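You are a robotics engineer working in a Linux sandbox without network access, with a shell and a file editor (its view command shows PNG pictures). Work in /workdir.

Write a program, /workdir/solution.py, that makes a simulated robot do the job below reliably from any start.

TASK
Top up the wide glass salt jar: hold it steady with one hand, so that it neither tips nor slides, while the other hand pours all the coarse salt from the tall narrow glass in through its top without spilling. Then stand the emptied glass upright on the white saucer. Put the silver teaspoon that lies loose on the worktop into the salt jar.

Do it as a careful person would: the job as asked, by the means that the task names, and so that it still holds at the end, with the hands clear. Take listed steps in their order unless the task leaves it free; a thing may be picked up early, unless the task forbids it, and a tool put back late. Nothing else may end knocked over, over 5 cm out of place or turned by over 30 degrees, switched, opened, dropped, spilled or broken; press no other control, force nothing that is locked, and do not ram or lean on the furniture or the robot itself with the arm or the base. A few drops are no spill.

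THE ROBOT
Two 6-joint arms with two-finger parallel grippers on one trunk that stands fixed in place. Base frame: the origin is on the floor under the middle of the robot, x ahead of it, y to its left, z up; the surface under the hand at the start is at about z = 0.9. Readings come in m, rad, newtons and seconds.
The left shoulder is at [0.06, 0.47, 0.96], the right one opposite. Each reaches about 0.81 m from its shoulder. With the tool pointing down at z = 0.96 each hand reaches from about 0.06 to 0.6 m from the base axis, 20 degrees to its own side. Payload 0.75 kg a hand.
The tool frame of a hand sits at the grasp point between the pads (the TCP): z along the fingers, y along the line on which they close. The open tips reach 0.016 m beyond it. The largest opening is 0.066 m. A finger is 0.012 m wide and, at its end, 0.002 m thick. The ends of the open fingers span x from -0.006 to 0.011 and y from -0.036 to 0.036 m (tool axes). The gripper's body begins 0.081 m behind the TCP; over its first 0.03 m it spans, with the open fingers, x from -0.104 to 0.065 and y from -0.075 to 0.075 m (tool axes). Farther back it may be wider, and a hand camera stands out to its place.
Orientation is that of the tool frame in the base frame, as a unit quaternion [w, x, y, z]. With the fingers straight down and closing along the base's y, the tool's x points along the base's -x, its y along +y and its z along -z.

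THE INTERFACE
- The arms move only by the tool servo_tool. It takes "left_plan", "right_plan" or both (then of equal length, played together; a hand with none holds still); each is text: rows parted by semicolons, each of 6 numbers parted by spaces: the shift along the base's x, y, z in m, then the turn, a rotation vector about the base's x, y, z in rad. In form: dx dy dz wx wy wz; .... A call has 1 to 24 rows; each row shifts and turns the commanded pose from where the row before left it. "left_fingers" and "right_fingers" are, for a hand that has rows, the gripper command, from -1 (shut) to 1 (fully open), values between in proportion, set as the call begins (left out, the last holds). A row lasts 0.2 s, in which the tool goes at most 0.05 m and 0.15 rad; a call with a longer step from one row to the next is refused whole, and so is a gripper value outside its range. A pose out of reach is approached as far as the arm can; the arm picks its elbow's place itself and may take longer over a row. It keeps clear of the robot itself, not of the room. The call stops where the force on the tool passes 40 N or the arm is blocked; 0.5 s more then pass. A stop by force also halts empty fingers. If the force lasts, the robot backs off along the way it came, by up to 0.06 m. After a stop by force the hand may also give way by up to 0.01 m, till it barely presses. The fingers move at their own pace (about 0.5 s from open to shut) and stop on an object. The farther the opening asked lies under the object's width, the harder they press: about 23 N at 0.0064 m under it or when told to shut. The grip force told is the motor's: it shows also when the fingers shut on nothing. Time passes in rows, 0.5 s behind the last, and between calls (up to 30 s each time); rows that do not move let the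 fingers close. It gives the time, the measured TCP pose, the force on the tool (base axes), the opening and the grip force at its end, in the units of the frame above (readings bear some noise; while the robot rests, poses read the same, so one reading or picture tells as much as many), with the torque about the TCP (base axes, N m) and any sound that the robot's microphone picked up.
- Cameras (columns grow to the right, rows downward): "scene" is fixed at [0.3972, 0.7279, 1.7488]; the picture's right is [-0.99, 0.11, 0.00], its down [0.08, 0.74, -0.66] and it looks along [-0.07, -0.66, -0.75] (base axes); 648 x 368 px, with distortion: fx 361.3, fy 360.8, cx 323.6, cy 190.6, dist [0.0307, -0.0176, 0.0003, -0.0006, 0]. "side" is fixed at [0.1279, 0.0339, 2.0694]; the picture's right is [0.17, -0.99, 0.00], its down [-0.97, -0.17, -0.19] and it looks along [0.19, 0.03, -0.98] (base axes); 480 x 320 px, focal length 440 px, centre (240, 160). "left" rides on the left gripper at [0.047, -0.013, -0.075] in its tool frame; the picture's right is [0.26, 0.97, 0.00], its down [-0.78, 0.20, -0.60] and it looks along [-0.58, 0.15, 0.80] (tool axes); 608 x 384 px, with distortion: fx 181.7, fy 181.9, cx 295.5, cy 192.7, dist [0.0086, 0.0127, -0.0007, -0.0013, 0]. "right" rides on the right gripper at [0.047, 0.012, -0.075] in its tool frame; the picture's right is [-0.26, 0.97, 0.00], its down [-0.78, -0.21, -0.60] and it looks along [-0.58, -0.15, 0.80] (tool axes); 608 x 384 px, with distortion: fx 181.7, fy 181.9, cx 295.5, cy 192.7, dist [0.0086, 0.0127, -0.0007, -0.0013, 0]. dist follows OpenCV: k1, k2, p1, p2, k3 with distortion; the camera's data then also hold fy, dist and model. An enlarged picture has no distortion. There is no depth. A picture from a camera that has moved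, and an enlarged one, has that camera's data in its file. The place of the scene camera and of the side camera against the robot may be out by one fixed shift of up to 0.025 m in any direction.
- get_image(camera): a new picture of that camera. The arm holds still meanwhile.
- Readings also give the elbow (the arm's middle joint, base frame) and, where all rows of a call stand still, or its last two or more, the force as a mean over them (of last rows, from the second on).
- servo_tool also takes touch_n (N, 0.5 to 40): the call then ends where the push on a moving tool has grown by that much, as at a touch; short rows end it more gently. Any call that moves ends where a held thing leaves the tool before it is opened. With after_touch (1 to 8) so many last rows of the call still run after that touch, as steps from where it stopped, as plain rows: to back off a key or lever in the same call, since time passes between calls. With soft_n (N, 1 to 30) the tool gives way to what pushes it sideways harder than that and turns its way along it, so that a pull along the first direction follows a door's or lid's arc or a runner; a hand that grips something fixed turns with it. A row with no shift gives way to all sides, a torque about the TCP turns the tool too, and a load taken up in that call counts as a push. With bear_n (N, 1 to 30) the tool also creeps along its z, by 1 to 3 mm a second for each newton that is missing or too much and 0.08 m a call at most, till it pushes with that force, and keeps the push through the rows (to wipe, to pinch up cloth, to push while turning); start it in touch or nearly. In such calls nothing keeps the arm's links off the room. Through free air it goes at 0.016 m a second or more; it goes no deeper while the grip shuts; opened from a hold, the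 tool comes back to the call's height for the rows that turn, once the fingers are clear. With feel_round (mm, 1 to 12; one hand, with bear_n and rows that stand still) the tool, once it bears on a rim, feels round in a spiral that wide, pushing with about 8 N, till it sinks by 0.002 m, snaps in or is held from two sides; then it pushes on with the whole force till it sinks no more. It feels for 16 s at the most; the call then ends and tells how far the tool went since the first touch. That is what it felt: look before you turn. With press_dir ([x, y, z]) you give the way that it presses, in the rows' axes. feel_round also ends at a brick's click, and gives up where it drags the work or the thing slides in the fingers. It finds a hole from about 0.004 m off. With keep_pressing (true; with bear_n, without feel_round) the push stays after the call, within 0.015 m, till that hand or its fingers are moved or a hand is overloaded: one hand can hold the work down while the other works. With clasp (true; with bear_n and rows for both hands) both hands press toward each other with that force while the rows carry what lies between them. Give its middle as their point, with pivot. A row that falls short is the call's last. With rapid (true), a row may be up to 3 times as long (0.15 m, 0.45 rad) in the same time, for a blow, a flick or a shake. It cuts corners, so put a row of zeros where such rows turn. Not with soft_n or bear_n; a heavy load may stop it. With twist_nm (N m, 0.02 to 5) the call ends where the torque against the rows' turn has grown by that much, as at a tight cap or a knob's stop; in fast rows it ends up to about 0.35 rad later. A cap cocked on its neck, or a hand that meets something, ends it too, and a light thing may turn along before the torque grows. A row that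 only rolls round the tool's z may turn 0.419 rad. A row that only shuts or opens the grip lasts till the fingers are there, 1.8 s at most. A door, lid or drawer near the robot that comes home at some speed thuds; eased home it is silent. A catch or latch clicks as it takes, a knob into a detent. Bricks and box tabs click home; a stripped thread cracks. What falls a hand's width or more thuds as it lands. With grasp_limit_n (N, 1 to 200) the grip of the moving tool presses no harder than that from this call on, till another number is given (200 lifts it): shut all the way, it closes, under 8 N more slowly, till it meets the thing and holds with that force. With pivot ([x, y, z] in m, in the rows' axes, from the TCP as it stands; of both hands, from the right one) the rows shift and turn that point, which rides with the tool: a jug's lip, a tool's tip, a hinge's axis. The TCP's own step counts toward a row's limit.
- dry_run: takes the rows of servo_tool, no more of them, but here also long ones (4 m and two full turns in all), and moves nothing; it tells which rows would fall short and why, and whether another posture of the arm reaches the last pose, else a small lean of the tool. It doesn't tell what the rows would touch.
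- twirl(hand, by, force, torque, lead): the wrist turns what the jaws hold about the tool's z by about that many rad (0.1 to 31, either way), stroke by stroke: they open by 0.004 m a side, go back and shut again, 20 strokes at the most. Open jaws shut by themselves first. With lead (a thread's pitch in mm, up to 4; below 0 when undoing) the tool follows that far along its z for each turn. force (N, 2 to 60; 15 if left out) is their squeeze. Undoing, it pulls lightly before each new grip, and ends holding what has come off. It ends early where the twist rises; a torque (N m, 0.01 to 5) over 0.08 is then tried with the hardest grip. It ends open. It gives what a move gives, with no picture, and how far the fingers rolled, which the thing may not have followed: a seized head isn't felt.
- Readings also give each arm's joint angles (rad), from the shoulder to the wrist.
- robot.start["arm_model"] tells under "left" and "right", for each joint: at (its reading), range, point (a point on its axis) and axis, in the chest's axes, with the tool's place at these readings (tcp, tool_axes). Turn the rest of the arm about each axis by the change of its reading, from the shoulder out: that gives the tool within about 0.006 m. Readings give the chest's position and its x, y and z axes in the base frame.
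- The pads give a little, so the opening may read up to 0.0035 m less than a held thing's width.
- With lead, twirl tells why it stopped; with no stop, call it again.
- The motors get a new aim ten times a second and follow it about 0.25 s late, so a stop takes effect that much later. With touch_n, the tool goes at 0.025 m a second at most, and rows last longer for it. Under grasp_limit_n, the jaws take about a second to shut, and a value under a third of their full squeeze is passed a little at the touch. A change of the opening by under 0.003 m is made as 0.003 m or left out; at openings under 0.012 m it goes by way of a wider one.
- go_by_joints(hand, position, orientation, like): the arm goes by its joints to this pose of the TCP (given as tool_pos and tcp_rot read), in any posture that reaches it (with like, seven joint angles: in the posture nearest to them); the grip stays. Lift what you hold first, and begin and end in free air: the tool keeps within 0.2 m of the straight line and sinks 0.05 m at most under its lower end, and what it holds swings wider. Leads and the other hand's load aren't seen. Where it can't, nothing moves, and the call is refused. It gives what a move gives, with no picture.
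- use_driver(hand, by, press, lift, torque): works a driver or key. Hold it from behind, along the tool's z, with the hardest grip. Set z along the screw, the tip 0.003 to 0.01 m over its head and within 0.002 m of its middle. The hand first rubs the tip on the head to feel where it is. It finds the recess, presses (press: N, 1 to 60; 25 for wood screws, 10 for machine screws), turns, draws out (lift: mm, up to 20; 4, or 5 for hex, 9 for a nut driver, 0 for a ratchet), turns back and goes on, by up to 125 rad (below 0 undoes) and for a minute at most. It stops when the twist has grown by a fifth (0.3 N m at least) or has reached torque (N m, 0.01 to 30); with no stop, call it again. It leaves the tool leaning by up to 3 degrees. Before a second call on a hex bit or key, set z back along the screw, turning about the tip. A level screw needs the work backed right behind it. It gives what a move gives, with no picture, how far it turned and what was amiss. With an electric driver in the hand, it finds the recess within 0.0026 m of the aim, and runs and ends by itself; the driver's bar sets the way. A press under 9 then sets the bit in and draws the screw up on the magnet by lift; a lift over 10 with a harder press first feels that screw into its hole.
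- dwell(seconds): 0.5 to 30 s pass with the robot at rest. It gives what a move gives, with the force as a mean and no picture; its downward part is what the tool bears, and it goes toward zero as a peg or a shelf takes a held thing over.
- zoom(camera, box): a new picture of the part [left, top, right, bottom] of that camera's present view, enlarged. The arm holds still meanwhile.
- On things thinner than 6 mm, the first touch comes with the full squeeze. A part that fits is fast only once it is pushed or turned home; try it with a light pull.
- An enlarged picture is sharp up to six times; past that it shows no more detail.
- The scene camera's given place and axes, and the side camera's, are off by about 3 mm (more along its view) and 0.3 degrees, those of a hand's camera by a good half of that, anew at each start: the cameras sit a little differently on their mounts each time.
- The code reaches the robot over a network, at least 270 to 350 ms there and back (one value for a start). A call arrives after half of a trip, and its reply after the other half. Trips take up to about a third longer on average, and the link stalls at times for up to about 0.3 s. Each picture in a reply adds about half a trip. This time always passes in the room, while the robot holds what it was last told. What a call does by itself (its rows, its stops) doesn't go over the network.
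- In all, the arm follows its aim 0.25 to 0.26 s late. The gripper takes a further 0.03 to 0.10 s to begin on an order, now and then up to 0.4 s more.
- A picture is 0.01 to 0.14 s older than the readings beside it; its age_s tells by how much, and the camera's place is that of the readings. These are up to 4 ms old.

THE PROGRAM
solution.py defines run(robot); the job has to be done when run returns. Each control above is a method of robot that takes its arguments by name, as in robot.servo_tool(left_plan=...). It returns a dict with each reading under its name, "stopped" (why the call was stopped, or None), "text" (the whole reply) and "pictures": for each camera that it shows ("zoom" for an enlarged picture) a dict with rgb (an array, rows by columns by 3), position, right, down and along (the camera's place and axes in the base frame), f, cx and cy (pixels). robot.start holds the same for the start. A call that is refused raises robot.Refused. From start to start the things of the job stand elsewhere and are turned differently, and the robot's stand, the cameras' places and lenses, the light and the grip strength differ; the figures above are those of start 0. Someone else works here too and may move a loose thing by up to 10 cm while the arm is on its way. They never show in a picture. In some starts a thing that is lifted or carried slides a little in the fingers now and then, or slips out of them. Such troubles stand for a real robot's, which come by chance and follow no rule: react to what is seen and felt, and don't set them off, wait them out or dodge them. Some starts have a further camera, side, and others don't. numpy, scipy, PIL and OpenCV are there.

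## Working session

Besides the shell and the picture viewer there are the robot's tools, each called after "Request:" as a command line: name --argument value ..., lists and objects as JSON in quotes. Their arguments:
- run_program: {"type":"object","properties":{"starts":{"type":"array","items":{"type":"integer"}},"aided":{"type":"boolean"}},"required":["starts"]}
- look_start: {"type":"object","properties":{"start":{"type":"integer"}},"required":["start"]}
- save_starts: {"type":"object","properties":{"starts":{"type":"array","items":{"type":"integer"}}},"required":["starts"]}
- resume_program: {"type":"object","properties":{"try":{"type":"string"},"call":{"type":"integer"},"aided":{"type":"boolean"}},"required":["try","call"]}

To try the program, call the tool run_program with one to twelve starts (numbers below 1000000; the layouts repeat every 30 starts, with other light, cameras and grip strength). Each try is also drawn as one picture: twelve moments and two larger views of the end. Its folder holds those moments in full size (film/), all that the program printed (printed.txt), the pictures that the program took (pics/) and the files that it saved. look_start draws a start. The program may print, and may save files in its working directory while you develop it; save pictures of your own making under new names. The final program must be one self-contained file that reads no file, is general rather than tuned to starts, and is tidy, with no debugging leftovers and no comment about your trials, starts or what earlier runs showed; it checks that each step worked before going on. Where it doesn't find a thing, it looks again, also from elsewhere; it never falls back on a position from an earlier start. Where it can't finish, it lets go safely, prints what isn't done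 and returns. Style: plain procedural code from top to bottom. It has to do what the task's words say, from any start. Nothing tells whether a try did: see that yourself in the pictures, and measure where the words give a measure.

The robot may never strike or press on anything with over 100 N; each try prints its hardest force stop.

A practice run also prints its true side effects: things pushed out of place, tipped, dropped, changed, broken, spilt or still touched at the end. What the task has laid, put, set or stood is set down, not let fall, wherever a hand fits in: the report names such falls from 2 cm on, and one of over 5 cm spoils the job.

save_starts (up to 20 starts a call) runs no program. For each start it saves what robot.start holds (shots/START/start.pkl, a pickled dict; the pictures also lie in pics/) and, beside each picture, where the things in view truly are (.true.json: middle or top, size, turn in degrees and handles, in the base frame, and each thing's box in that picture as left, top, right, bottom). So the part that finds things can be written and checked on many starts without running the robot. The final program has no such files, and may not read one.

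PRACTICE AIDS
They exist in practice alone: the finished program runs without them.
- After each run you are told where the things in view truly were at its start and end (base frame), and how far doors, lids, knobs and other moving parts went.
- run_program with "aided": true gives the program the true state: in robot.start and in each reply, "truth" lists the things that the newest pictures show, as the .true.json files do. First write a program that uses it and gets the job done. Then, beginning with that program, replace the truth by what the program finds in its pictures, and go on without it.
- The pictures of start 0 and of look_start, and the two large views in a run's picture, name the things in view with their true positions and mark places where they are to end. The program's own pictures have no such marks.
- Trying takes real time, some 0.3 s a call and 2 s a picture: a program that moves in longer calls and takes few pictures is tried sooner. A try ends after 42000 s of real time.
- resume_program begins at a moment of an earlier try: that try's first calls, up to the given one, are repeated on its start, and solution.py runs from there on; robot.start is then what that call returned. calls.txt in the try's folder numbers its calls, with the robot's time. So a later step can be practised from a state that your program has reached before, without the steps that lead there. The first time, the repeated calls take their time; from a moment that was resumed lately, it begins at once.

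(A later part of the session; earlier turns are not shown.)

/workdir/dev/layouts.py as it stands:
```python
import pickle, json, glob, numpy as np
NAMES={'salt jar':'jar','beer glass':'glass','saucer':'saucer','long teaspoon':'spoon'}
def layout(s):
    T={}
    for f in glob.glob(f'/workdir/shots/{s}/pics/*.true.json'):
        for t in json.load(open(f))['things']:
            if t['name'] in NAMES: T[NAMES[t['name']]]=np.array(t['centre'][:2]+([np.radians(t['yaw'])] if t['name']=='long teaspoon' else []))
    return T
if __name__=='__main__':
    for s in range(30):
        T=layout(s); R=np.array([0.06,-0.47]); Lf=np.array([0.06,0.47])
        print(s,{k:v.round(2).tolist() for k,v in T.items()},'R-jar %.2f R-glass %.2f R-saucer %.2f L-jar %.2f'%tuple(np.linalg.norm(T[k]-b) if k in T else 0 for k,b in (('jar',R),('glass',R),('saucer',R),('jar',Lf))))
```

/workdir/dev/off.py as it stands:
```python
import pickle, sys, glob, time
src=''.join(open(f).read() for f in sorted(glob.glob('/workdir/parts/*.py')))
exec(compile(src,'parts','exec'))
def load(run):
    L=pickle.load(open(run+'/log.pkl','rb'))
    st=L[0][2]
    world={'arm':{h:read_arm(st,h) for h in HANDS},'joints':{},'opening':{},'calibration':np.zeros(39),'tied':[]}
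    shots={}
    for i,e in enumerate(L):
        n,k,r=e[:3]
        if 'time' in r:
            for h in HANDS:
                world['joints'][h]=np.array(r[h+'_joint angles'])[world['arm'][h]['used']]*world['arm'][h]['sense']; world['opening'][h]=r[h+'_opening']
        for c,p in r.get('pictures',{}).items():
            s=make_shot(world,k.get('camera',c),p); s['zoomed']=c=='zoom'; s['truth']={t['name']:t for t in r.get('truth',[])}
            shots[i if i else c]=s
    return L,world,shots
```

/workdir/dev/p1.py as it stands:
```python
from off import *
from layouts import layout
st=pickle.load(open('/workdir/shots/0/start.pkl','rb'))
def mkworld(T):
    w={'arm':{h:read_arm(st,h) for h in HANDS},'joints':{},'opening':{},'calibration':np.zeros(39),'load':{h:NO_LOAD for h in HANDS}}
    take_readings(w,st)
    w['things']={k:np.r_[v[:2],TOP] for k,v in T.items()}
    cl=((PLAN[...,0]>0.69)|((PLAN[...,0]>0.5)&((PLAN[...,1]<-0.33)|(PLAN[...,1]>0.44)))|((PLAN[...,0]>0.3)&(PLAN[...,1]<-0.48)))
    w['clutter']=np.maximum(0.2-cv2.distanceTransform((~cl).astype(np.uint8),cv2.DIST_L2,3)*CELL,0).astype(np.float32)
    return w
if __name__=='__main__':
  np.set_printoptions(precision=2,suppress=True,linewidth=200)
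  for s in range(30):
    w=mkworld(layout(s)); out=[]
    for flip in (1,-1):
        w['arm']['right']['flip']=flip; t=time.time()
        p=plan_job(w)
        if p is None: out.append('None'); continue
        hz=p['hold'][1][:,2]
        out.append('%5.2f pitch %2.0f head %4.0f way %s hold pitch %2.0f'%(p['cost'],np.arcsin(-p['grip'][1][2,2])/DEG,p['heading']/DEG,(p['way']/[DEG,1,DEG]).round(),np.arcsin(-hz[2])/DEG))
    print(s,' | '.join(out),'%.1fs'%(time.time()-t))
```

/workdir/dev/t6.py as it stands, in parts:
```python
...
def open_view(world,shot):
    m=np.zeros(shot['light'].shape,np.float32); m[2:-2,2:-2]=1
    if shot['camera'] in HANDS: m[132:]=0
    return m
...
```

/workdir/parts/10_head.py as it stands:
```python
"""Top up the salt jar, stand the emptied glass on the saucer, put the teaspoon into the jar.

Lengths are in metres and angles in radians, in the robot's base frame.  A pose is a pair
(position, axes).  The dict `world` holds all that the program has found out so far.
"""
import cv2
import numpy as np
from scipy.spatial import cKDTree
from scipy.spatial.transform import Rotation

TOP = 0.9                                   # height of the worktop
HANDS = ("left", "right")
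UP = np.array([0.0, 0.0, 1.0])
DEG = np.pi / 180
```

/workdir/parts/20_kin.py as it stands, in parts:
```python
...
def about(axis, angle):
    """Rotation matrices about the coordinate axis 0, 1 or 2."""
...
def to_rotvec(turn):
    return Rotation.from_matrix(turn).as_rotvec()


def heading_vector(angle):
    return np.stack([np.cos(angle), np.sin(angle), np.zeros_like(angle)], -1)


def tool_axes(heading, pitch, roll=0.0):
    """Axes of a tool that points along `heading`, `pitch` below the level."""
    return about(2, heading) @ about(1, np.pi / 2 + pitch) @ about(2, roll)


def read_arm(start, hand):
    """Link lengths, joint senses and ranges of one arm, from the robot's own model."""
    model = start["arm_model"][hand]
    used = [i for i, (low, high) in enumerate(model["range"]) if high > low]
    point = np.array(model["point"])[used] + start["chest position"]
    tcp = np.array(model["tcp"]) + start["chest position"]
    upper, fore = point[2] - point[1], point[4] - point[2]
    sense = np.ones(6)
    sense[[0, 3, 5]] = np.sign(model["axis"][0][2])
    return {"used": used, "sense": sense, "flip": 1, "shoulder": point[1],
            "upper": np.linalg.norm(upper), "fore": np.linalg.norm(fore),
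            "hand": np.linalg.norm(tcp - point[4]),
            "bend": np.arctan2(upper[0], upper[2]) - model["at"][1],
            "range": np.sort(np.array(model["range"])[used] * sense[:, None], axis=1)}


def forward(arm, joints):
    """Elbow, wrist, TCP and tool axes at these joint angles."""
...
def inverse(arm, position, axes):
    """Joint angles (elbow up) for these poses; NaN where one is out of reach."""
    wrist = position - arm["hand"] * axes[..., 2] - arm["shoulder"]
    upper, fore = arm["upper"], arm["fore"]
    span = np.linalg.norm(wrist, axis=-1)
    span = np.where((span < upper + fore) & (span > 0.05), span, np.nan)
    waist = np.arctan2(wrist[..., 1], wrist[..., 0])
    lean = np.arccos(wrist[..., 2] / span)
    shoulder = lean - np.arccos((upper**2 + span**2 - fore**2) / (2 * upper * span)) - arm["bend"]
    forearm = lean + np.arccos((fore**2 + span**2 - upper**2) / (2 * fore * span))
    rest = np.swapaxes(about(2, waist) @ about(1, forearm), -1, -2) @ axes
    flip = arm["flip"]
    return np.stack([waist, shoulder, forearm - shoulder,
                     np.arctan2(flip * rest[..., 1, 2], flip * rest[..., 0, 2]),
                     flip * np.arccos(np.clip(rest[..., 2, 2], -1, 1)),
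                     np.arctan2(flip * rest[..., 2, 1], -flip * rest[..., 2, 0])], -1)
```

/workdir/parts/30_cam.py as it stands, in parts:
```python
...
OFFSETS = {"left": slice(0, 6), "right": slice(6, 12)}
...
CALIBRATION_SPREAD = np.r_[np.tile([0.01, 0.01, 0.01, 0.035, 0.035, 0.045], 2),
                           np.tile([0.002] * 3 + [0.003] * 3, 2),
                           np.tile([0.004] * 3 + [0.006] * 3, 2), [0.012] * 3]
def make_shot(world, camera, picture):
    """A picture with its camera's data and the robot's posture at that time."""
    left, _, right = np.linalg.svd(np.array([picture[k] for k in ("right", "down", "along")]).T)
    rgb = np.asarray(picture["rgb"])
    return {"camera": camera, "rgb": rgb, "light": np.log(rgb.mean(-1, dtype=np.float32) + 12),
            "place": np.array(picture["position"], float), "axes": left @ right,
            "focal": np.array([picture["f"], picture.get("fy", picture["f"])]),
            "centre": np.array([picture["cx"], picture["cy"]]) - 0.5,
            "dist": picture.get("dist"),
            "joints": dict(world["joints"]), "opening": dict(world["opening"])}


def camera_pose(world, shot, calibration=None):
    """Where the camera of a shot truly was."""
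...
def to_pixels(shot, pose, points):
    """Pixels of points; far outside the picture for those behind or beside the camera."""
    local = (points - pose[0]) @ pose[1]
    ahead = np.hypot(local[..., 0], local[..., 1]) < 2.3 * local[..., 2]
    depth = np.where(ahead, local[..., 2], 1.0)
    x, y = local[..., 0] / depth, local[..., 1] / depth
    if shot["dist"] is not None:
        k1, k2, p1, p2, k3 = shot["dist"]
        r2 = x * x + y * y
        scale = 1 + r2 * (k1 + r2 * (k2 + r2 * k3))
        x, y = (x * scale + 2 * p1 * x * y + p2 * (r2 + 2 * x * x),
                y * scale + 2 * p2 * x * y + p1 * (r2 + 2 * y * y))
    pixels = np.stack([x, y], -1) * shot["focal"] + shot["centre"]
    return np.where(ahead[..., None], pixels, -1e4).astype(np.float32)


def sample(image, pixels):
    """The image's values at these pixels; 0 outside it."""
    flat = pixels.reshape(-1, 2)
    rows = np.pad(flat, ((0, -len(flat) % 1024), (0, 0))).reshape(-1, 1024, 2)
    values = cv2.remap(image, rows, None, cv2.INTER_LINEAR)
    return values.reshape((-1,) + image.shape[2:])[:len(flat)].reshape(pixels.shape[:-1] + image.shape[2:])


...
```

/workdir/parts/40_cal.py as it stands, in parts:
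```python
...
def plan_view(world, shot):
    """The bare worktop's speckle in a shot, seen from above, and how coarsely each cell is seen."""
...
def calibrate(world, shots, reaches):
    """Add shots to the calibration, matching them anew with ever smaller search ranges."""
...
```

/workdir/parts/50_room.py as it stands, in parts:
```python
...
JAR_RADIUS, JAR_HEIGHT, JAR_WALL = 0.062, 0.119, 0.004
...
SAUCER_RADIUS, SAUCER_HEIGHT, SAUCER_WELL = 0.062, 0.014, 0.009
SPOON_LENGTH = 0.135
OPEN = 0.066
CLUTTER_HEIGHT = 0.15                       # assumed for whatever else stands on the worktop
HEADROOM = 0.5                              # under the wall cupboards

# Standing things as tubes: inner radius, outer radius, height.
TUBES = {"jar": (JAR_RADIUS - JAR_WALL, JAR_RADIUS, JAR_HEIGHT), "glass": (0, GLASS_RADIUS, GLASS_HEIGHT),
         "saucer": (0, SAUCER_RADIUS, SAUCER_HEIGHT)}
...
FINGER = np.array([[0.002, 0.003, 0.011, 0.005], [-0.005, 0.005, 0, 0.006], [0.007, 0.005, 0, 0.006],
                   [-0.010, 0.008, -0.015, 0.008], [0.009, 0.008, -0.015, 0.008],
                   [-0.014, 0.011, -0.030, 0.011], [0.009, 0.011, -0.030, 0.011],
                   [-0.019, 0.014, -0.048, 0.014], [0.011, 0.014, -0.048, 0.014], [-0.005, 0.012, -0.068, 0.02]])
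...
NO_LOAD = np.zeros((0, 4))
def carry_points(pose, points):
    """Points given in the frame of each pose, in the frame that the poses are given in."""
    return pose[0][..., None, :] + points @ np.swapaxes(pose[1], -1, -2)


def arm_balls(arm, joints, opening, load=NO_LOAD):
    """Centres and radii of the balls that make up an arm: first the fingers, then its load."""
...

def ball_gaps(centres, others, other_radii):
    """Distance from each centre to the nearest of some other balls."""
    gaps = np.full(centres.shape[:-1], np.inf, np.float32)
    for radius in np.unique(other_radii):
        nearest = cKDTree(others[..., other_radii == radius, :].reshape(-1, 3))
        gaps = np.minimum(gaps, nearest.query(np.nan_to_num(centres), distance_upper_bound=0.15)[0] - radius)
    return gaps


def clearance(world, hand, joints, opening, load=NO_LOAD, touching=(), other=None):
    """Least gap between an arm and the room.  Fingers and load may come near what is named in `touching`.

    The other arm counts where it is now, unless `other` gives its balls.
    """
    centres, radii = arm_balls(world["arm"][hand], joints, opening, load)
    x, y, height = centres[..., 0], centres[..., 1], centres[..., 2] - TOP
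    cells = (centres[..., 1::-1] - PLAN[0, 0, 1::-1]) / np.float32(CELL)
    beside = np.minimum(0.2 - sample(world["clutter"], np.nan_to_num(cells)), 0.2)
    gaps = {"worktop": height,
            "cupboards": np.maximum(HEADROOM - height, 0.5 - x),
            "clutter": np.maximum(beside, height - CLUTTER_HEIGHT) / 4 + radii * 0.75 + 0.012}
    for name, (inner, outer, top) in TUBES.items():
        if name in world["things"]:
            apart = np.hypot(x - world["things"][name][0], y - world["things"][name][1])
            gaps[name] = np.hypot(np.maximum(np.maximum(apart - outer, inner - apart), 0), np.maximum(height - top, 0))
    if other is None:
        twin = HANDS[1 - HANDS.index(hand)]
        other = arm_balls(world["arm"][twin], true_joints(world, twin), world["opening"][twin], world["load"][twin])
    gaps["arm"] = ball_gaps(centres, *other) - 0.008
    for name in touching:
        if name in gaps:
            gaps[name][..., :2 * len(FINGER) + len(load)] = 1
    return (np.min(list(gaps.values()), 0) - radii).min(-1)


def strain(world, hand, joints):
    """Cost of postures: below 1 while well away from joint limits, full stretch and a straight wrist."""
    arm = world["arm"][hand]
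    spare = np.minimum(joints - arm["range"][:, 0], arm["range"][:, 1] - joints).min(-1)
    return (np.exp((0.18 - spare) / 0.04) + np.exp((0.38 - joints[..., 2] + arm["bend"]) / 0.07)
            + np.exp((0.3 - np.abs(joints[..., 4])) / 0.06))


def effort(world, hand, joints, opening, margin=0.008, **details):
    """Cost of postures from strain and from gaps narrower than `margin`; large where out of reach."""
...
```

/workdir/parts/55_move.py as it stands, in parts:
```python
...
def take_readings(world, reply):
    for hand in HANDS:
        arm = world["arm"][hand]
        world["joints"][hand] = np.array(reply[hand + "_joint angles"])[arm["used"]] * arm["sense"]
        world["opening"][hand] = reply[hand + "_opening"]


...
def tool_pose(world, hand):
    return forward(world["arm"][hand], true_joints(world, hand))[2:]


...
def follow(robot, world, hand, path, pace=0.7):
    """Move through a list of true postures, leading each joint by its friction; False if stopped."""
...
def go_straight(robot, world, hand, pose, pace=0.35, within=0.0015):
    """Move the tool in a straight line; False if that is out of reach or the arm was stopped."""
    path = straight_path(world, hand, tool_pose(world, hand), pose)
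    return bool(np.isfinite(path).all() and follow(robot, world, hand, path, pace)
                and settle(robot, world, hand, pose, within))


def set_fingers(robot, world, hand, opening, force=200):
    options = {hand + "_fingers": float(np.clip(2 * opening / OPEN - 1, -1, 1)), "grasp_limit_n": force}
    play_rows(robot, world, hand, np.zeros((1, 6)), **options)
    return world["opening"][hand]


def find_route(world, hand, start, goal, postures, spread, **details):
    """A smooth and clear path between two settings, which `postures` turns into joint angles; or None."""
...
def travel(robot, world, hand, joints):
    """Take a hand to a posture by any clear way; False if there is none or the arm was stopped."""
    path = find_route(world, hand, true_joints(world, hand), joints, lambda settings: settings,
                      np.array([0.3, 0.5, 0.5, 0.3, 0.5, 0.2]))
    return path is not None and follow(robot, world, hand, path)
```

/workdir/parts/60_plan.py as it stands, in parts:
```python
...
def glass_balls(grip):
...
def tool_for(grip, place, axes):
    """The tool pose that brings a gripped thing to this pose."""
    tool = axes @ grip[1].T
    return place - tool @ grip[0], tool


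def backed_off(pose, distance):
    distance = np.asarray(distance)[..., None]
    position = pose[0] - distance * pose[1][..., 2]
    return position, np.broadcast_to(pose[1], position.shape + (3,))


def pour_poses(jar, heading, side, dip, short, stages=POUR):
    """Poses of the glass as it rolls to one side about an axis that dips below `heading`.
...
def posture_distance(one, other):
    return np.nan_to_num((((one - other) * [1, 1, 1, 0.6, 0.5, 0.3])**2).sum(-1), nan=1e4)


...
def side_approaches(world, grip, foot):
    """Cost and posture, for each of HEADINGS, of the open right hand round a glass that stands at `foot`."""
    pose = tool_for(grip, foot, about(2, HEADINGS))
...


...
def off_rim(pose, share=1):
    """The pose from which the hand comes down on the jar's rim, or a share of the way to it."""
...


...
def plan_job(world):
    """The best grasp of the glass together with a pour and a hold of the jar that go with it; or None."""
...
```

```bash
cd /workdir && python3 - <<'E'
p='/workdir/parts/50_room.py'
s=open(p).read()
s=s.replace('''CLUTTER_HEIGHT = 0.15                       # assumed for whatever else stands on the worktop
HEADROOM = 0.5                              # under the wall cupboards
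''','''CLUTTER_HEIGHT = 0.15                       # assumed at most for whatever else stands on the worktop
HEADROOM = 0.5                              # under the wall cupboards
VOXEL = 0.01
SPACE = np.stack(np.meshgrid(np.arange(0.14, 0.82, VOXEL), np.arange(-0.62, 0.68, VOXEL),
                             TOP + np.arange(0.01, 0.3, VOXEL), indexing="ij"), -1)
''')
s=s.replace('''    cells = (centres[..., 1::-1] - PLAN[0, 0, 1::-1]) / np.float32(CELL)
    beside = np.minimum(0.2 - sample(world["clutter"], np.nan_to_num(cells)), 0.2)
''','''    voxels = np.clip(np.rint((centres - SPACE[0, 0, 0]) / VOXEL), 0, np.array(SPACE.shape[:3]) - 1).astype(int)
''')
s=s.replace('''            "clutter": np.maximum(beside, height - CLUTTER_HEIGHT) / 4 + radii * 0.75 + 0.012}''','''            "clutter": world["clutter"][voxels[..., 0], voxels[..., 1], voxels[..., 2]]}''')
s=s.replace("nearest.query(np.nan_to_num(centres), ","nearest.query(centres, ")
s=s.replace('''def ball_gaps(''','''def open_view(world, shot):
    """Mask of the pixels of a shot that no arm hides."""
    rows, columns = shot["light"].shape
    grid = np.stack(np.meshgrid(np.arange(0, columns, 4), np.arange(0, rows, 4)), -1).astype(np.float32) + 1.5
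    rays = pixel_rays(shot, grid)
    place, axes = camera_pose(world, shot)
    hidden = np.zeros(grid.shape[:2], bool)
    for hand in HANDS:
        joints = shot["joints"][hand] + world["calibration"][OFFSETS[hand]]
        centres, radii = arm_balls(world["arm"][hand], joints, shot["opening"][hand])
        if hand == shot["camera"]:
            centres, radii = centres[:2 * len(FINGER)], radii[:2 * len(FINGER)] + 0.001
        else:
            radii = radii + 0.012
        local = (centres - place) @ axes
        hidden |= (rays @ local.T > np.sqrt(np.maximum((local**2).sum(1) - radii**2, 0))).any(-1)
    mask = cv2.resize((~hidden).astype(np.float32), (columns, rows), interpolation=cv2.INTER_LINEAR)
    return np.pad(mask[2:-2, 2:-2], 2)


def clutter_distances(occupied):
    occupied = occupied & (SPACE[..., 2] < TOP + CLUTTER_HEIGHT) & (SPACE[..., 0] > 0.28)
    return (ndimage.distance_transform_edt(~occupied) * VOXEL).astype(np.float32)


def map_clutter(world, shots):
    """Whatever else stands about: the space through which no shot sees bare worktop or a thing of the job."""
    occupied = np.ones(SPACE.shape[:3], bool)
    for shot in shots:
        eye = camera_pose(world, shot)[0]
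        known = (np.isfinite(plan_view(world, shot)[1]) | (PLAN[..., 0] < 0.3)).astype(np.uint8)
        for name, thing in world["things"].items():
            _, radius, top = TUBES.get(name, (0, SPOON_LENGTH / 2, 0))
            for height in np.linspace(0, top, 8):
                spread = (eye[2] - TOP) / (eye[2] - TOP - height)
                centre = (eye + spread * (thing - eye) - PLAN[0, 0])[1::-1] / CELL
                cv2.circle(known, np.rint(centre).astype(int), int((spread * radius + 0.015) / CELL), 1, -1)
        known = cv2.morphologyEx(known, cv2.MORPH_CLOSE, np.ones((11, 11), np.uint8))
        landing = eye + (SPACE - eye) * (eye[2] - TOP) / np.maximum(eye[2] - SPACE[..., 2:], 1e-3)
        occupied &= sample(known, ((landing - PLAN[0, 0])[..., 1::-1] / CELL).astype(np.float32)) == 0
    world["clutter"] = clutter_distances(occupied)


def ball_gaps(''')
open(p,'w').write(s)
p='/workdir/parts/30_cam.py'
s=open(p).read()
s=s.replace('''def sample(image''','''def pixel_rays(shot, pixels):
    """Unit rays through pixels, in the camera's axes."""
    flat = cv2.undistortPoints(((pixels - shot["centre"]) / shot["focal"]).reshape(-1, 1, 2), np.eye(3),
                               np.array(shot["dist"] or [0.0] * 5, float))
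    rays = np.concatenate([flat.reshape(pixels.shape), np.ones(pixels.shape[:-1] + (1,))], -1)
    return rays / np.linalg.norm(rays, axis=-1, keepdims=True)


def sample(image''')
open(p,'w').write(s)
p='/workdir/parts/10_head.py'
s=open(p).read()
s=s.replace("from scipy.spatial import cKDTree","from scipy import ndimage\nfrom scipy.spatial import cKDTree")
open(p,'w').write(s)
p='/workdir/parts/20_kin.py'
s=open(p).read()
s=s.replace('''    flip = arm["flip"]
''','').replace('flip * ','').replace('"flip": 1, ','')
open(p,'w').write(s)
p='/workdir/parts/50_room.py'
s=open(p).read()
s=s.replace("np.abs(joints[..., 4])","joints[..., 4]")
open(p,'w').write(s)
p='/workdir/dev/p1.py'
s=open(p).read()
s=s.replace("PLAN[","SPACE[").replace("w['clutter']=np.maximum(0.2-cv2.distanceTransform((~cl).astype(np.uint8),cv2.DIST_L2,3)*CELL,0).astype(np.float32)","w['clutter']=clutter_distances(cl&(SPACE[...,2]<TOP+0.1))")
open(p,'w').write(s)
E
cat > parts/65_spoon.py <<'E'


# ---------------------------------------------------------------- planning the spoon's way

SPOON_GRASP = -0.042                        # along the spoon, from its middle toward the bowl
SPOON_OPENING = 0.03
SPOON = np.array([[x, 0, 0.005, 0.006] for x in np.linspace(-0.062, 0.02, 9)]
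                 + [[0.036, 0, 0.005, 0.011], [0.047, 0, 0.005, 0.014], [0.057, 0, 0.005, 0.011]])


def spoon_grip(pitch, lean, roll):
    """Pose of the spoon in the frame of a tool that pinches its handle with the tips just off the worktop."""
    axes = about(0, lean) @ tool_axes(0.0, pitch, roll)
    tips = np.array([[x, y, 0.016] for x in (-0.004, 0.007) for y in (-0.007, 0.007)]) @ axes.T
    position = np.array([SPOON_GRASP, 0, 0.003]) - tips.mean(0)
    position[2] = 0.0005 - tips[:, 2].min()
    return -position @ axes, axes.T


def spoon_balls(grip):
    return np.c_[carry_points(grip, SPOON[:, :3]), SPOON[:, 3]]


def spoon_in_jar(jar, floor, heading, slope, twist):
    """Poses of the spoon with its bowl's tip on a level inside the jar, close to the wall."""
    axes = about(2, heading) @ about(1, slope) @ about(0, twist)
    tip = jar + 0.04 * heading_vector(heading) + floor * UP
    return tip - axes @ [SPOON_LENGTH / 2, 0, 0.004], axes


def best_way_in(world, grip, floor):
    """Cost and tool pose of the best way to lay the gripped spoon into the jar."""
    heading, slope, twist = np.stack(np.meshgrid(np.arange(24) * 15 * DEG, np.array([35, 45, 55, 65]) * DEG,
                                                 np.array([-40, -20, 0, 20, 40]) * DEG)).reshape(3, -1)
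    position, axes = tool_for(grip, *spoon_in_jar(world["things"]["jar"], floor, heading, slope, twist))
    rises = np.linspace(0, JAR_HEIGHT + 0.02 - floor, 5)[:, None, None]
    joints = inverse(world["arm"]["left"], position + rises * UP, axes)
    cost = effort(world, "left", joints, 0.02, load=spoon_balls(grip), touching=["worktop"]).max(0)
    cost += 4 * (slope - 35 * DEG) + twist**2
    return cost.min(), (position[cost.argmin()], axes[cost.argmin()])


def plan_spoon(world, floor):
    """The best grip on the spoon with which it can also be laid into the jar; or None."""
    options = []
    for pitch in np.array([50, 60, 75, 90, 105, 120]) * DEG:
        for lean in np.array([0, -12, 12, -24, 24]) * DEG:
            for roll in (0, np.pi):
                grip = spoon_grip(pitch, lean, roll)
                position, axes = tool_for(grip, world["things"]["spoon"], about(2, world["spoon heading"]))
                joints = inverse(world["arm"]["left"], position + np.array([[0], [0.03], [0.06]]) * UP, axes)
                cost = effort(world, "left", joints, SPOON_OPENING, touching=["worktop"]).max()
                options.append((cost + 25 * lean**2 + np.cos(pitch)**2, grip))
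    options = sorted((option for option in options if option[0] < 15), key=lambda option: option[0])[:16]
    totals = [cost + best_way_in(world, grip, floor)[0] for cost, grip in options]
    if totals and min(totals) < 30:
        return options[int(np.argmin(totals))][1]
E
cat > parts/75_survey.py <<'E'


# ---------------------------------------------------------------- first look round

# Where the left hand looks at the worktop from (position; heading, pitch, roll); the right one mirrors it.
VIEWPOINTS = (((0.36, 0.12, 1.12), (-50, 75, 70)), ((0.45, 0.15, 1.12), (-10, 45, 125)),
              ((0.40, 0.15, 1.12), (-75, 50, 0)), ((0.42, 0.20, 1.12), (-30, 70, -80)),
              ((0.38, 0.24, 1.11), (-20, 88, 0)))
PARKED = ((0.07, 0.21, 1.07), (-88, 65, 0))


def go_to_viewpoint(robot, world, hand, viewpoint):
    mirror = 1 if hand == "left" else -1
    axes = tool_axes(*(np.array(viewpoint[1]) * [mirror, 1, mirror] * DEG))
    return travel(robot, world, hand, inverse(world["arm"][hand], np.array(viewpoint[0]) * [1, mirror, 1], axes))


def snap(robot, world, camera):
    return make_shot(world, camera, robot.get_image(camera=camera)["pictures"][camera])


def zoom_on(robot, world, camera, points):
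    """An enlarged shot by a fixed camera that takes in these points; None if they are out of its view."""
    whole = world["overview"][camera]
    pixels = to_pixels(whole, camera_pose(world, whole), np.asarray(points))
    size = whole["light"].shape[::-1]
    low, high = np.clip(pixels.min(0), 0, size), np.clip(pixels.max(0), 0, size)
    if (high - low).min() >= 12:
        box = [int(value) for value in np.r_[low, high]]
        return make_shot(world, camera, robot.zoom(camera=camera, box=box)["pictures"]["zoom"])


def survey(robot, world):
    """Picture the worktop with every camera, and calibrate arms and cameras against each other."""
    for hand in HANDS:
        go_to_viewpoint(robot, world, hand, PARKED)
    for camera in world["overview"]:
        strips = ([[x, y + side, TOP] for x in (0.24, 0.72) for side in (-0.18, 0.18)] for y in (-0.34, 0.02, 0.38))
        world["survey"][camera] = [shot for shot in (zoom_on(robot, world, camera, strip) for strip in strips) if shot]
    shots = []
    for hand in HANDS:
        for viewpoint in VIEWPOINTS:
            if go_to_viewpoint(robot, world, hand, viewpoint):
                shots.append(snap(robot, world, hand))
        if hand == "left":
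            go_to_viewpoint(robot, world, hand, PARKED)
    calibrate(world, shots + (world["survey"]["scene"] if len(world["survey"]) > 1 else []), (44, 10, 4))
    return shots + [shot for strips in world["survey"].values() for shot in strips]


def new_world(robot):
    start = robot.start
    world = {"arm": {hand: read_arm(start, hand) for hand in HANDS}, "joints": {}, "opening": {},
             "calibration": np.zeros(len(CALIBRATION_SPREAD)), "tied": [], "survey": {}, "things": {},
             "sag": dict.fromkeys(HANDS, SAG), "load": dict.fromkeys(HANDS, NO_LOAD),
             "clutter": clutter_distances(True)}
    take_readings(world, start)
    world["aim"] = dict(world["joints"])
    world["overview"] = {camera: make_shot(world, camera, picture)
                         for camera, picture in start["pictures"].items() if camera not in HANDS}
    return world
E
cat > dev/wrap.py <<'E'


# ================= dev wrapper
import pickle, time, traceback
LOG = []
WORLD = []
_new_world = new_world
def new_world(robot):
    w = _new_world(robot); WORLD.append(w); return w
def _snapshot():
    if not WORLD: return {}
    w = WORLD[0]
    return {k: (dict(w[k]) if isinstance(w[k], dict) else w[k]) for k in ('calibration', 'aim', 'things', 'sag', 'load', 'spoon heading', 'grip') if k in w}
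def mark(*a):
    LOG.append(('mark', {'text': ' '.join(str(x) for x in a)}, {}, _snapshot()))
class Proxy:
    def __init__(self, robot):
        self.robot = robot; self.start = robot.start; self.Refused = robot.Refused
        LOG.append(('start', {}, robot.start, {}))
    def __getattr__(self, name):
        def call(**k):
            r = getattr(self.robot, name)(**k)
            LOG.append((name, k, r, _snapshot()))
            if r.get('stopped') or 'out of reach' in r.get('text', ''): print('  [%d] STOP %s %s' % (len(LOG) - 1, r.get('stopped'), r['text'][:200]))
            return r
        return call
_run = run
def run(robot):
    try:
        _run(Proxy(robot))
    except Exception:
        traceback.print_exc()
    mark('end')
    pickle.dump(LOG, open('log.pkl', 'wb'))
E
cat > dev/x1.py <<'E'


NAMES={'salt jar':'jar','beer glass':'glass','saucer':'saucer','long teaspoon':'spoon'}
def truth(robot,world,show=False):
    r=robot.get_image(camera='side')
    T={NAMES[t['name']]:t for t in r['truth'] if t['name'] in NAMES}
    if show: print({k:(t['centre'],t.get('tilt')) for k,t in T.items()})
    return T
def find_all(robot,world):
    for k,t in truth(robot,world).items():
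        if k=='glass' and len(world['load']['right']): continue
        world['things'][k]=np.r_[t['centre'][:2],TOP]
        if k=='spoon': world['spoon heading']=t['yaw']*DEG
def box(p,r): return [p+[x,y,z] for x in (-r,r) for y in (-r,r) for z in (-r,r)]
def pics(robot,world,hands,p,r=0.08,text=''):
    mark(text)
    for h in hands: snap(robot,world,h)
    if p is not None:
        for c in world['overview']: zoom_on(robot,world,c,box(p,r))
def err(world,hand,pose,text):
    p,R=tool_pose(world,hand); print(text,'err',np.round((p-pose[0])*1000,1),np.round(to_rotvec(R@pose[1].T)/DEG,1),'t',[e[2]['time'] for e in LOG if 'time' in e[2]][-1])
def carry(robot,world,grip,foot,heading):
    p,R=tool_pose(world,'right'); G=R@grip[1]
    start=np.r_[p+R@grip[0],np.arctan2(G[1,0],G[0,0])]
    post=lambda s: inverse(world['arm']['right'],*tool_for(grip,s[...,:3],about(2,s[...,3])))
    path=find_route(world,'right',start,np.r_[foot,heading],post,np.array([0.08,0.08,0.1,0.3]))
    print('carry',path is not None)
    return follow(robot,world,'right',path,0.5)
def run(robot):
    world=new_world(robot)
    shots=survey(robot,world)
    c=world['calibration']; print(np.round(c[:12]/DEG,2)); print(np.round(c[12:24]*1000,1))
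    find_all(robot,world); map_clutter(world,shots)
    plan=plan_job(world); grip=plan['grip']; print('plan',plan['cost'],plan['heading']/DEG,plan['way'])
    pose=tool_for(grip,world['things']['glass'],about(2,plan['heading']))
    pre=backed_off(pose,STAND_OFF)
    print('travel',travel(robot,world,'right',inverse(world['arm']['right'],*pre))); err(world,'right',pre,'pre')
    pics(robot,world,['right'],world['things']['glass']+0.06*UP,text='pre glass')
    find_all(robot,world)
    pose=tool_for(grip,world['things']['glass'],about(2,plan['heading']))
    for d in (0.055,0):
        go_straight(robot,world,'right',backed_off(pose,d)); err(world,'right',backed_off(pose,d),'in')
        pics(robot,world,['right'],None,text='at glass')
    print('opening',set_fingers(robot,world,'right',0))
    pics(robot,world,['right'],world['things']['glass']+0.06*UP,text='gripped'); truth(robot,world,True)
    del world['things']['glass']; world['load']['right']=glass_balls(grip)
    set_fingers(robot,world,'left',0.03)
    hold=plan['hold']
    print('travel',travel(robot,world,'left',inverse(world['arm']['left'],*off_rim(hold)))); err(world,'left',off_rim(hold),'prehold')
    J=world['things']['jar']
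    pics(robot,world,['left'],J+0.06*UP,text='pre hold')
    go_straight(robot,world,'left',off_rim(hold,0.7)); go_straight(robot,world,'left',hold); err(world,'left',hold,'hold')
    pics(robot,world,['left'],None,text='at hold')
    print('opening',set_fingers(robot,world,'left',0,8))
    pics(robot,world,['left'],J+0.1*UP,text='held'); truth(robot,world,True)
    p,R=tool_pose(world,'right'); go_straight(robot,world,'right',(p+0.02*UP,R),within=0.005)
    pics(robot,world,['right'],None,text='lifted')
    poses=pour_poses(J,*plan['way'][:,None])
    carry(robot,world,grip,poses[0][0],plan['way'][0])
    Q=inverse(world['arm']['right'],*tool_for(grip,*poses))
    for i in (2,4,5,6,7,8):
        follow(robot,world,'right',Q[(0 if i==2 else 3 if i==4 else i):i+1],0.3); err(world,'right',forward(world['arm']['right'],Q[i])[2:],'pour %d'%i)
        robot.dwell(seconds=1)
        pics(robot,world,['right','left'],J+0.12*UP,0.11,text='pour %d'%i)
    follow(robot,world,'right',Q[::-1],0.6)
    S=world['things']['saucer']+SAUCER_WELL*UP
    cost,at=side_approaches(world,grip,S); h=HEADINGS[(cost+0.2*posture_distance(Q[0],at)).argmin()]
    carry(robot,world,grip,S+0.03*UP,h)
    pics(robot,world,['right'],S+0.06*UP,text='over saucer')
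    for z in (0.008,0.003,0,-0.003):
        pose=tool_for(grip,S+z*UP,about(2,h)); go_straight(robot,world,'right',pose,0.15,0.0015 if z>0 else 0.01); err(world,'right',pose,'down'); print(LOG[-1][2]['right_contact_force'],truth(robot,world).get('glass',{}).get('centre'))
    set_fingers(robot,world,'right',OPEN); world['load']['right']=NO_LOAD
    go_straight(robot,world,'right',backed_off(tool_pose(world,'right'),STAND_OFF),within=0.01)
    find_all(robot,world); truth(robot,world,True)
    pics(robot,world,['right'],S+0.06*UP,text='placed')
    print('park',go_to_viewpoint(robot,world,'right',PARKED))
    set_fingers(robot,world,'left',SPOON_OPENING)
    go_straight(robot,world,'left',off_rim(tool_pose(world,'left')),within=0.01)
    pics(robot,world,['left'],J+0.06*UP,text='released')
    sg=plan_spoon(world,0.01)
    pose=tool_for(sg,world['things']['spoon'],about(2,world['spoon heading']))
    up=lambda pose,z:(pose[0]+z*UP,pose[1])
    print('travel',travel(robot,world,'left',inverse(world['arm']['left'],*up(pose,0.06))))
    pics(robot,world,['left'],world['things']['spoon'],text='over spoon')
    find_all(robot,world); pose=tool_for(sg,world['things']['spoon'],about(2,world['spoon heading']))
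    for z in (0.015,0):
        go_straight(robot,world,'left',up(pose,z),0.2,0.001); err(world,'left',up(pose,z),'spoon'); print(LOG[-1][2]['left_contact_force'])
        pics(robot,world,['left'],None,text='at spoon')
    print('opening',set_fingers(robot,world,'left',0))
    pics(robot,world,['left'],world['things']['spoon'],text='spoon gripped')
    go_straight(robot,world,'left',up(pose,0.06),within=0.01); world['load']['left']=spoon_balls(sg); truth(robot,world,True)
    pics(robot,world,['left'],None,text='spoon lifted')
    cost,pose=best_way_in(world,sg,0.01); print('way in',cost)
    print('travel',travel(robot,world,'left',inverse(world['arm']['left'],*up(pose,0.13))))
    for z in (0.13,0.09,0.07,0.05,0.03,0.01):
        go_straight(robot,world,'left',up(pose,z),0.2,0.003); err(world,'left',up(pose,z),'into'); t=truth(robot,world).get('spoon',{}); print(LOG[-2][2]['left_contact_force'],t.get('centre'),t.get('tilt'))
        pics(robot,world,['left'],J+0.09*UP,text='into %.2f'%z)
    set_fingers(robot,world,'left',0.02); world['load']['left']=NO_LOAD; truth(robot,world,True)
    go_straight(robot,world,'left',up(pose,0.13),within=0.01)
    pics(robot,world,['left'],J+0.06*UP,text='done')
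E
cat parts/*.py dev/x1.py dev/wrap.py > solution.py && python3 -c "import solution" && python3 -c "
import pickle; d=pickle.load(open('shots/0/start.pkl','rb')); print(type(d['pictures']['left']['dist']), d['pictures']['side'].keys())"
```

```text
<class 'numpy.ndarray'> dict_keys(['position', 'right', 'down', 'along', 'f', 'cx', 'cy', 'age_s', 'rgb'])
```

```bash
cd /workdir && python3 - <<'E'
p='/workdir/parts/30_cam.py'
s=open(p).read()
s=s.replace('''np.eye(3),
                               np.array(shot["dist"] or [0.0] * 5, float))''','''np.eye(3), shot["dist"])''')
s=s.replace('"dist": picture.get("dist"),','"dist": np.array(picture.get("dist", np.zeros(5)), float),')
s=s.replace('if shot["dist"] is not None:','if shot["dist"].any():')
open(p,'w').write(s)
E
cat > dev/fake.py <<'E'
# offline kinematic stand-in for the robot, to catch errors in the flow
from p1 import *
np.set_printoptions(precision=2,suppress=True,linewidth=200)
w=mkworld(layout(0)); w['spoon heading']=layout(0)['spoon'][2]; w['aim']=dict(w['joints']); w['sag']=dict.fromkeys(HANDS,SAG)
w['clutter']=clutter_distances(True)
import off
def play_rows(robot,world,hand,rows,**o):
    world['joints'][hand]=world['aim'][hand]-SAG; print('   rows',len(rows)); return True
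off.play_rows=play_rows
for h in HANDS: t=time.time(); print(go_to_viewpoint(None,w,h,PARKED),w['joints'][h],time.time()-t)
for h in HANDS:
    for v in VIEWPOINTS+(PARKED,): print(h,go_to_viewpoint(None,w,h,v),w['joints'][h])
for s in range(30):
    T=layout(s); w2=mkworld(T); w2['spoon heading']=T['spoon'][2]; del w2['things']['glass']; t=time.time()
    for fl in (0.01,0.07):
        g=plan_spoon(w2,fl)
        if g is None: print(s,None,end=' | '); continue
        c,p=best_way_in(w2,g,fl); print(s,g[1][2].round(2),'in %.1f'%c,'slope %.0f'%(np.arcsin(-(p[1]@g[1])[2,0])/DEG),end=' | ')
    print('%.1fs'%(time.time()-t))
E
cd dev && python3 fake.py
```

```text
   rows 19
True [-1.53 -0.63  2.16 -0.    1.17  0.  ] 0.5142345428466797
   rows 19
True [ 1.53 -0.63  2.16 -0.    1.17 -0.01] 0.5174665451049805
   rows 13
left True [-0.86  0.23  1.11 -0.    1.56  1.24]
   rows 10
left True [-0.87  0.09  1.47  0.56  1.01  1.33]
   rows 18
left True [-0.56  0.01  1.51 -0.51  1.13  0.84]
   rows 24
left True [-0.67  0.09  1.27  0.05  1.41 -1.54]
   rows 15
left True [-0.62  0.11  1.28  0.01  1.73 -0.27]
   rows 15
left True [-1.54 -0.64  2.15 -0.    1.16  0.01]
   rows 13
right True [ 0.86  0.23  1.11  0.01  1.56 -1.24]
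   rows 10
right True [ 0.87  0.09  1.47 -0.57  1.01 -1.33]
   rows 18
right True [ 0.57  0.02  1.51  0.51  1.13 -0.84]
   rows 24
right True [ 0.67  0.09  1.27 -0.05  1.41  1.54]
   rows 16
right True [ 0.63  0.11  1.28 -0.    1.73  0.27]
   rows 15
right True [ 1.53 -0.64  2.15 -0.    1.16 -0.01]
0 [ 0.   -0.21 -0.98] in 6.3 slope 45 | 0 [-0.26  0.   -0.97] in 0.5 slope 35 | 3.9s
1 [ 0.5   0.   -0.87] in 1.7 slope 55 | 1 [ 0.  0. -1.] in 0.5 slope 35 | 5.3s
2 [ 0.26  0.   -0.97] in 2.1 slope 55 | 2 [ 0.  0. -1.] in 0.5 slope 35 | 3.4s
3 [ 0.26  0.   -0.97] in 2.1 slope 55 | 3 [ 0.  0. -1.] in 0.5 slope 35 | 4.4s
4 [ 0.26  0.   -0.97] in 2.1 slope 55 | 4 [ 0.  0. -1.] in 0.5 slope 35 | 3.0s
5 [ 0.26  0.   -0.97] in 2.1 slope 55 | 5 [ 0.  0. -1.] in 0.6 slope 35 | 2.5s
6 [ 0.26  0.   -0.97] in 2.7 slope 65 | 6 [-0.5   0.   -0.87] in 0.5 slope 35 | 1.5s
7 [ 0.26  0.   -0.97] in 2.1 slope 55 | 7 [-0.26  0.   -0.97] in 0.5 slope 35 | 2.5s
8 [ 0.  0. -1.] in 6.3 slope 45 | 8 [-0.26  0.   -0.97] in 0.5 slope 35 | 3.8s
9 [ 0.5   0.   -0.87] in 1.7 slope 55 | 9 [ 0.  0. -1.] in 0.5 slope 35 | 4.7s
10 [ 0.5   0.   -0.87] in 1.9 slope 55 | 10 [ 0.  0. -1.] in 0.5 slope 35 | 3.1s
11 [ 0.5   0.18 -0.85] in 1.7 slope 55 | 11 [-0.26  0.   -0.97] in 0.5 slope 35 | 4.6s
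12 [ 0.5   0.   -0.87] in 1.7 slope 55 | 12 [ 0.  0. -1.] in 0.5 slope 35 | 4.5s
13 [ 0.26  0.   -0.97] in 2.1 slope 55 | 13 [ 0.  0. -1.] in 0.5 slope 35 | 3.2s
14 [ 0.26  0.2  -0.94] in 3.2 slope 65 | 14 [ 0.  0. -1.] in 1.4 slope 45 | 0.8s
15 [ 0.26  0.   -0.97] in 2.7 slope 65 | 15 [-0.26  0.   -0.97] in 0.6 slope 35 | 1.8s
16 [ 0.26  0.   -0.97] in 2.1 slope 55 | 16 [ 0.  0. -1.] in 0.5 slope 35 | 2.8s
17 [ 0.26  0.   -0.97] in 2.1 slope 55 | 17 [-0.26  0.   -0.97] in 0.5 slope 35 | 2.7s
18 [ 0.26  0.   -0.97] in 2.7 slope 65 | 18 [-0.5   0.   -0.87] in 0.5 slope 35 | 1.5s
19 None | 19 [-0.5   0.   -0.87] in 1.8 slope 55 | 0.6s
20 [ 0.26  0.   -0.97] in 2.1 slope 55 | 20 [ 0.  0. -1.] in 0.5 slope 35 | 4.5s
21 [ 0.26  0.2  -0.94] in 2.1 slope 55 | 21 [-0.5   0.   -0.87] in 0.5 slope 35 | 2.9s
22 [ 0.26  0.   -0.97] in 2.7 slope 65 | 22 [-0.26  0.   -0.97] in 0.5 slope 35 | 2.1s
23 [ 0.26  0.   -0.97] in 2.7 slope 65 | 23 [-0.5   0.   -0.87] in 0.5 slope 35 | 1.4s
24 [ 0.26  0.   -0.97] in 2.1 slope 55 | 24 [-0.26  0.   -0.97] in 0.5 slope 35 | 2.1s
25 [ 0.26  0.   -0.97] in 2.1 slope 55 | 25 [ 0.  0. -1.] in 0.5 slope 35 | 3.6s
26 [ 0.26  0.   -0.97] in 2.3 slope 55 | 26 [ 0.  0. -1.] in 0.5 slope 35 | 4.1s
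27 [ 0.26  0.2  -0.94] in 2.1 slope 55 | 27 [ 0.  0. -1.] in 0.5 slope 35 | 4.4s
28 [ 0.26  0.   -0.97] in 2.7 slope 65 | 28 [-0.5   0.   -0.87] in 0.5 slope 35 | 1.8s
29 [ 0.26  0.   -0.97] in 2.3 slope 55 | 29 [-0.26  0.   -0.97] in 0.5 slope 35 | 2.1s
```

```bash
cd /workdir && cat parts/*.py dev/x1.py dev/wrap.py > solution.py
```

```text
(no output)
```

Request:
run_program --starts '[1]' --aided true

```text
start 1: the program ran to its end; ended at 298 s after 195 calls; force stops 1, the hardest at 71 N; side effects: none; picture: runs/006_start1/film.png
truly, at the start (base frame, m): salt jar middle [0.335, 0.172, 0.959], turned 21.0 degrees; beer glass middle [0.499, -0.251, 0.963], turned 30.0 degrees; saucer middle [0.298, -0.284, 0.907], turned 60.0 degrees; long teaspoon middle [0.385, 0.362, 0.904], turned -63.0 degrees; oven function knob middle [0.262, -0.623, 0.8], turned to 0.0 degrees (shut 0.0, open 180.0); dishwasher start button middle [0.238, -0.359, 0.783], slid to -0.0 (shut 0.0, open 0.002); washer programme dial middle [0.192, 0.641, 0.793], turned to 0.0 degrees (shut 0.0, open 270.0); oven temperature knob middle [0.262, -0.693, 0.8], turned to 0.0 degrees (shut 0.0, open 275.0); slotted turner middle [0.635, -0.475, 0.951], turned -49.0 degrees; dishwasher half load button middle [0.238, -0.261, 0.783], slid to -0.0 (shut 0.0, open 0.002); saucepan middle [0.451, -0.802, 0.967], turned 75.0 degrees
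truly, at the end (base frame, m): salt jar middle [0.329, 0.173, 0.959], turned 21.0 degrees; beer glass middle [0.307, -0.286, 0.969], turned 34.0 degrees; saucer middle [0.298, -0.284, 0.907], turned 60.0 degrees; long teaspoon middle [0.39, 0.363, 0.904], turned -64.0 degrees; dishwasher delay button middle [0.238, -0.224, 0.783], slid to -0.0 (shut 0.0, open 0.002); dishwasher half load button middle [0.238, -0.261, 0.783], slid to -0.0 (shut 0.0, open 0.002); dishwasher start button middle [0.238, -0.359, 0.783], slid to -0.0 (shut 0.0, open 0.002); dishwasher power button middle [0.238, 0.113, 0.783], slid to -0.0 (shut 0.0, open 0.002); dishwasher quick button middle [0.238, -0.027, 0.783], slid to -0.0 (shut 0.0, open 0.002); dishwasher eco button middle [0.238, 0.069, 0.783], slid to -0.0 (shut 0.0, open 0.002); dishwasher auto button middle [0.238, 0.037, 0.783], slid to -0.0 (shut 0.0, open 0.002); dishwasher intensive button middle [0.238, 0.005, 0.783], slid to -0.0 (shut 0.0, open 0.002); fork middle [0.731, 0.257, 0.982], turned 117.0 degrees; wooden fork middle [0.752, 0.126, 1.029], turned 88.0 degrees; nylon scraper middle [0.741, 0.11, 1.011], turned 73.0 degrees; tongs arm middle [0.726, 0.039, 0.996], turned to 0.2 degrees (shut 0.0, open 18.0)
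truly, parts that move: oven function knob turns from 0 (shut) to 180 (open) degrees: 0 at the start, 0 to 0 on the way, 0 at the end; dishwasher start button slides from 0 (shut) to 2 (open) mm: -0 at the start, -0 to -0 on the way, -0 at the end; washer programme dial turns from 0 (shut) to 270 (open) degrees: 0 at the start, 0 to 0 on the way, 0 at the end; oven temperature knob turns from 0 (shut) to 275 (open) degrees: 0 at the start, 0 to 0 on the way, 0 at the end; dishwasher half load button slides from 0 (shut) to 2 (open) mm: -0 at the start, -0 to -0 on the way, -0 at the end; dishwasher power button slides from 0 (shut) to 2 (open) mm: -0 at the start, -0 to -0 on the way, -0 at the end; dishwasher eco button slides from 0 (shut) to 2 (open) mm: -0 at the start, -0 to -0 on the way, -0 at the end; dishwasher auto button slides from 0 (shut) to 2 (open) mm: -0 at the start, -0 to -0 on the way, -0 at the end
0. ] t 107.0
hold err [-1.3  0.2  0.4] [ 0.1 -0.2  0.1] t 115.0
opening 0.0099
{'jar': ([0.329, 0.173, 0.959], 0), 'glass': ([0.51, -0.251, 0.963], 0), 'saucer': ([0.298, -0.284, 0.907], 0), 'spoon': ([0.385, 0.362, 0.904], 0)}
carry True
pour 2 err [ 2.   0.1 -8.8] [-0.7  0.4  0. ] t 134.5
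pour 4 err [-1.7 -0.7  5.6] [0.5 0.3 0.4] t 142.4
pour 5 err [-0.6  1.4  0.3] [-0.2  0.3  0.3] t 149.2
pour 6 err [ 0.6 -1.   0. ] [-0.2  0.1 -0.1] t 155.8
pour 7 err [ 0.1  0.1 -0.4] [-0.   0.5 -0.2] t 162.5
pour 8 err [-0.7 -1.1 -2.2] [-0.2  0.7 -0.3] t 169.5
carry True
down err [ 0.   0.  -0.2] [-0.4 -0.2  0.2] t 192.8
[2.1, 3.5, 2.8] [0.307, -0.287, 0.981]
down err [ 1.1  0.8 -0.2] [-0.  0. -0.] t 196.4
[-1.2, -3.5, -7.2] [0.308, -0.285, 0.976]
down err [-0.4  1.3  0.2] [ 0.6 -0.1 -0.1] t 198.5
[1.8, 2.3, 4.7] [0.306, -0.285, 0.973]
down err [-0.   0.6  0.7] [0.1 0.1 0.3] t 200.4
[-0.9, 3.9, 3.8] [0.307, -0.286, 0.97]
{'jar': ([0.329, 0.173, 0.959], 0), 'glass': ([0.307, -0.286, 0.969], 0), 'saucer': ([0.298, -0.284, 0.907], 0), 'spoon': ([0.385, 0.362, 0.904], 0)}
park True
travel True
spoon err [ 0.1  0.5 -0.2] [0.1 0.1 0.7] t 242.2
[6.9, 0.4, 1.7]
spoon err [0.5 0.7 2.6] [-0.1 -0.4 -0.1] t 250.4
[-19.0, 8.6, 31.1]
  [169] STOP stopped in row 1 (left hand): the force on the tool passed its limit at 71 N (the readings are from after the stop); the commanded pose is now the measured one time: 252.1
left_tool_pos: [0.357, 0.401, 0.9186]
left_tcp_rot: [0.163, 0.501, 0.85, -0.007]
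left_contact_force: [0.7, -3.0, 0.2]
left_mean force: [-17.36, 7.85, 29.85]
left_ft_torque: [-0.06, -0.32, 
opening 0.0161
{'jar': ([0.329, 0.173, 0.959], 0), 'glass': ([0.307, -0.286, 0.969], 0), 'saucer': ([0.298, -0.284, 0.907], 0), 'spoon': ([0.39, 0.363, 0.904], 0)}
way in 3.507927300450314
travel True
into err [-1.2  0.9 -0.4] [-0.1  0.2 -0. ] t 266.3
[8.3, -17.8, 7.8] [0.39, 0.363, 0.904] 0
into err [ 0.4  1.9 -2. ] [-0.   0.   0.2] t 270.6
[7.0, -17.2, 6.9] [0.39, 0.363, 0.904] 0
into err [ 0.1 -0.3 -2.1] [ 0.  -0.  -0.2] t 275.9
[-4.2, 5.9, -0.5] [0.39, 0.363, 0.904] 0
into err [-0.7  0.6  0.4] [-0.1  0.1 -0. ] t 281.1
[1.7, -3.2, 7.4] [0.39, 0.363, 0.904] 0
into err [-0.6 -1.5 -1. ] [-0.  -0.1 -0.3] t 285.1
[0.5, -2.7, 6.6] [0.39, 0.363, 0.904] 0
into err [-0.9  0.3 -0.4] [ 0.  -0.3 -0.2] t 289.2
[0.7, -2.8, 7.4] [0.39, 0.363, 0.904] 0
{'jar': ([0.329, 0.173, 0.959], 0), 'glass': ([0.307, -0.286, 0.969], 0), 'saucer': ([0.298, -0.284, 0.907], 0), 'spoon': ([0.39, 0.363, 0.904], 0)}
```

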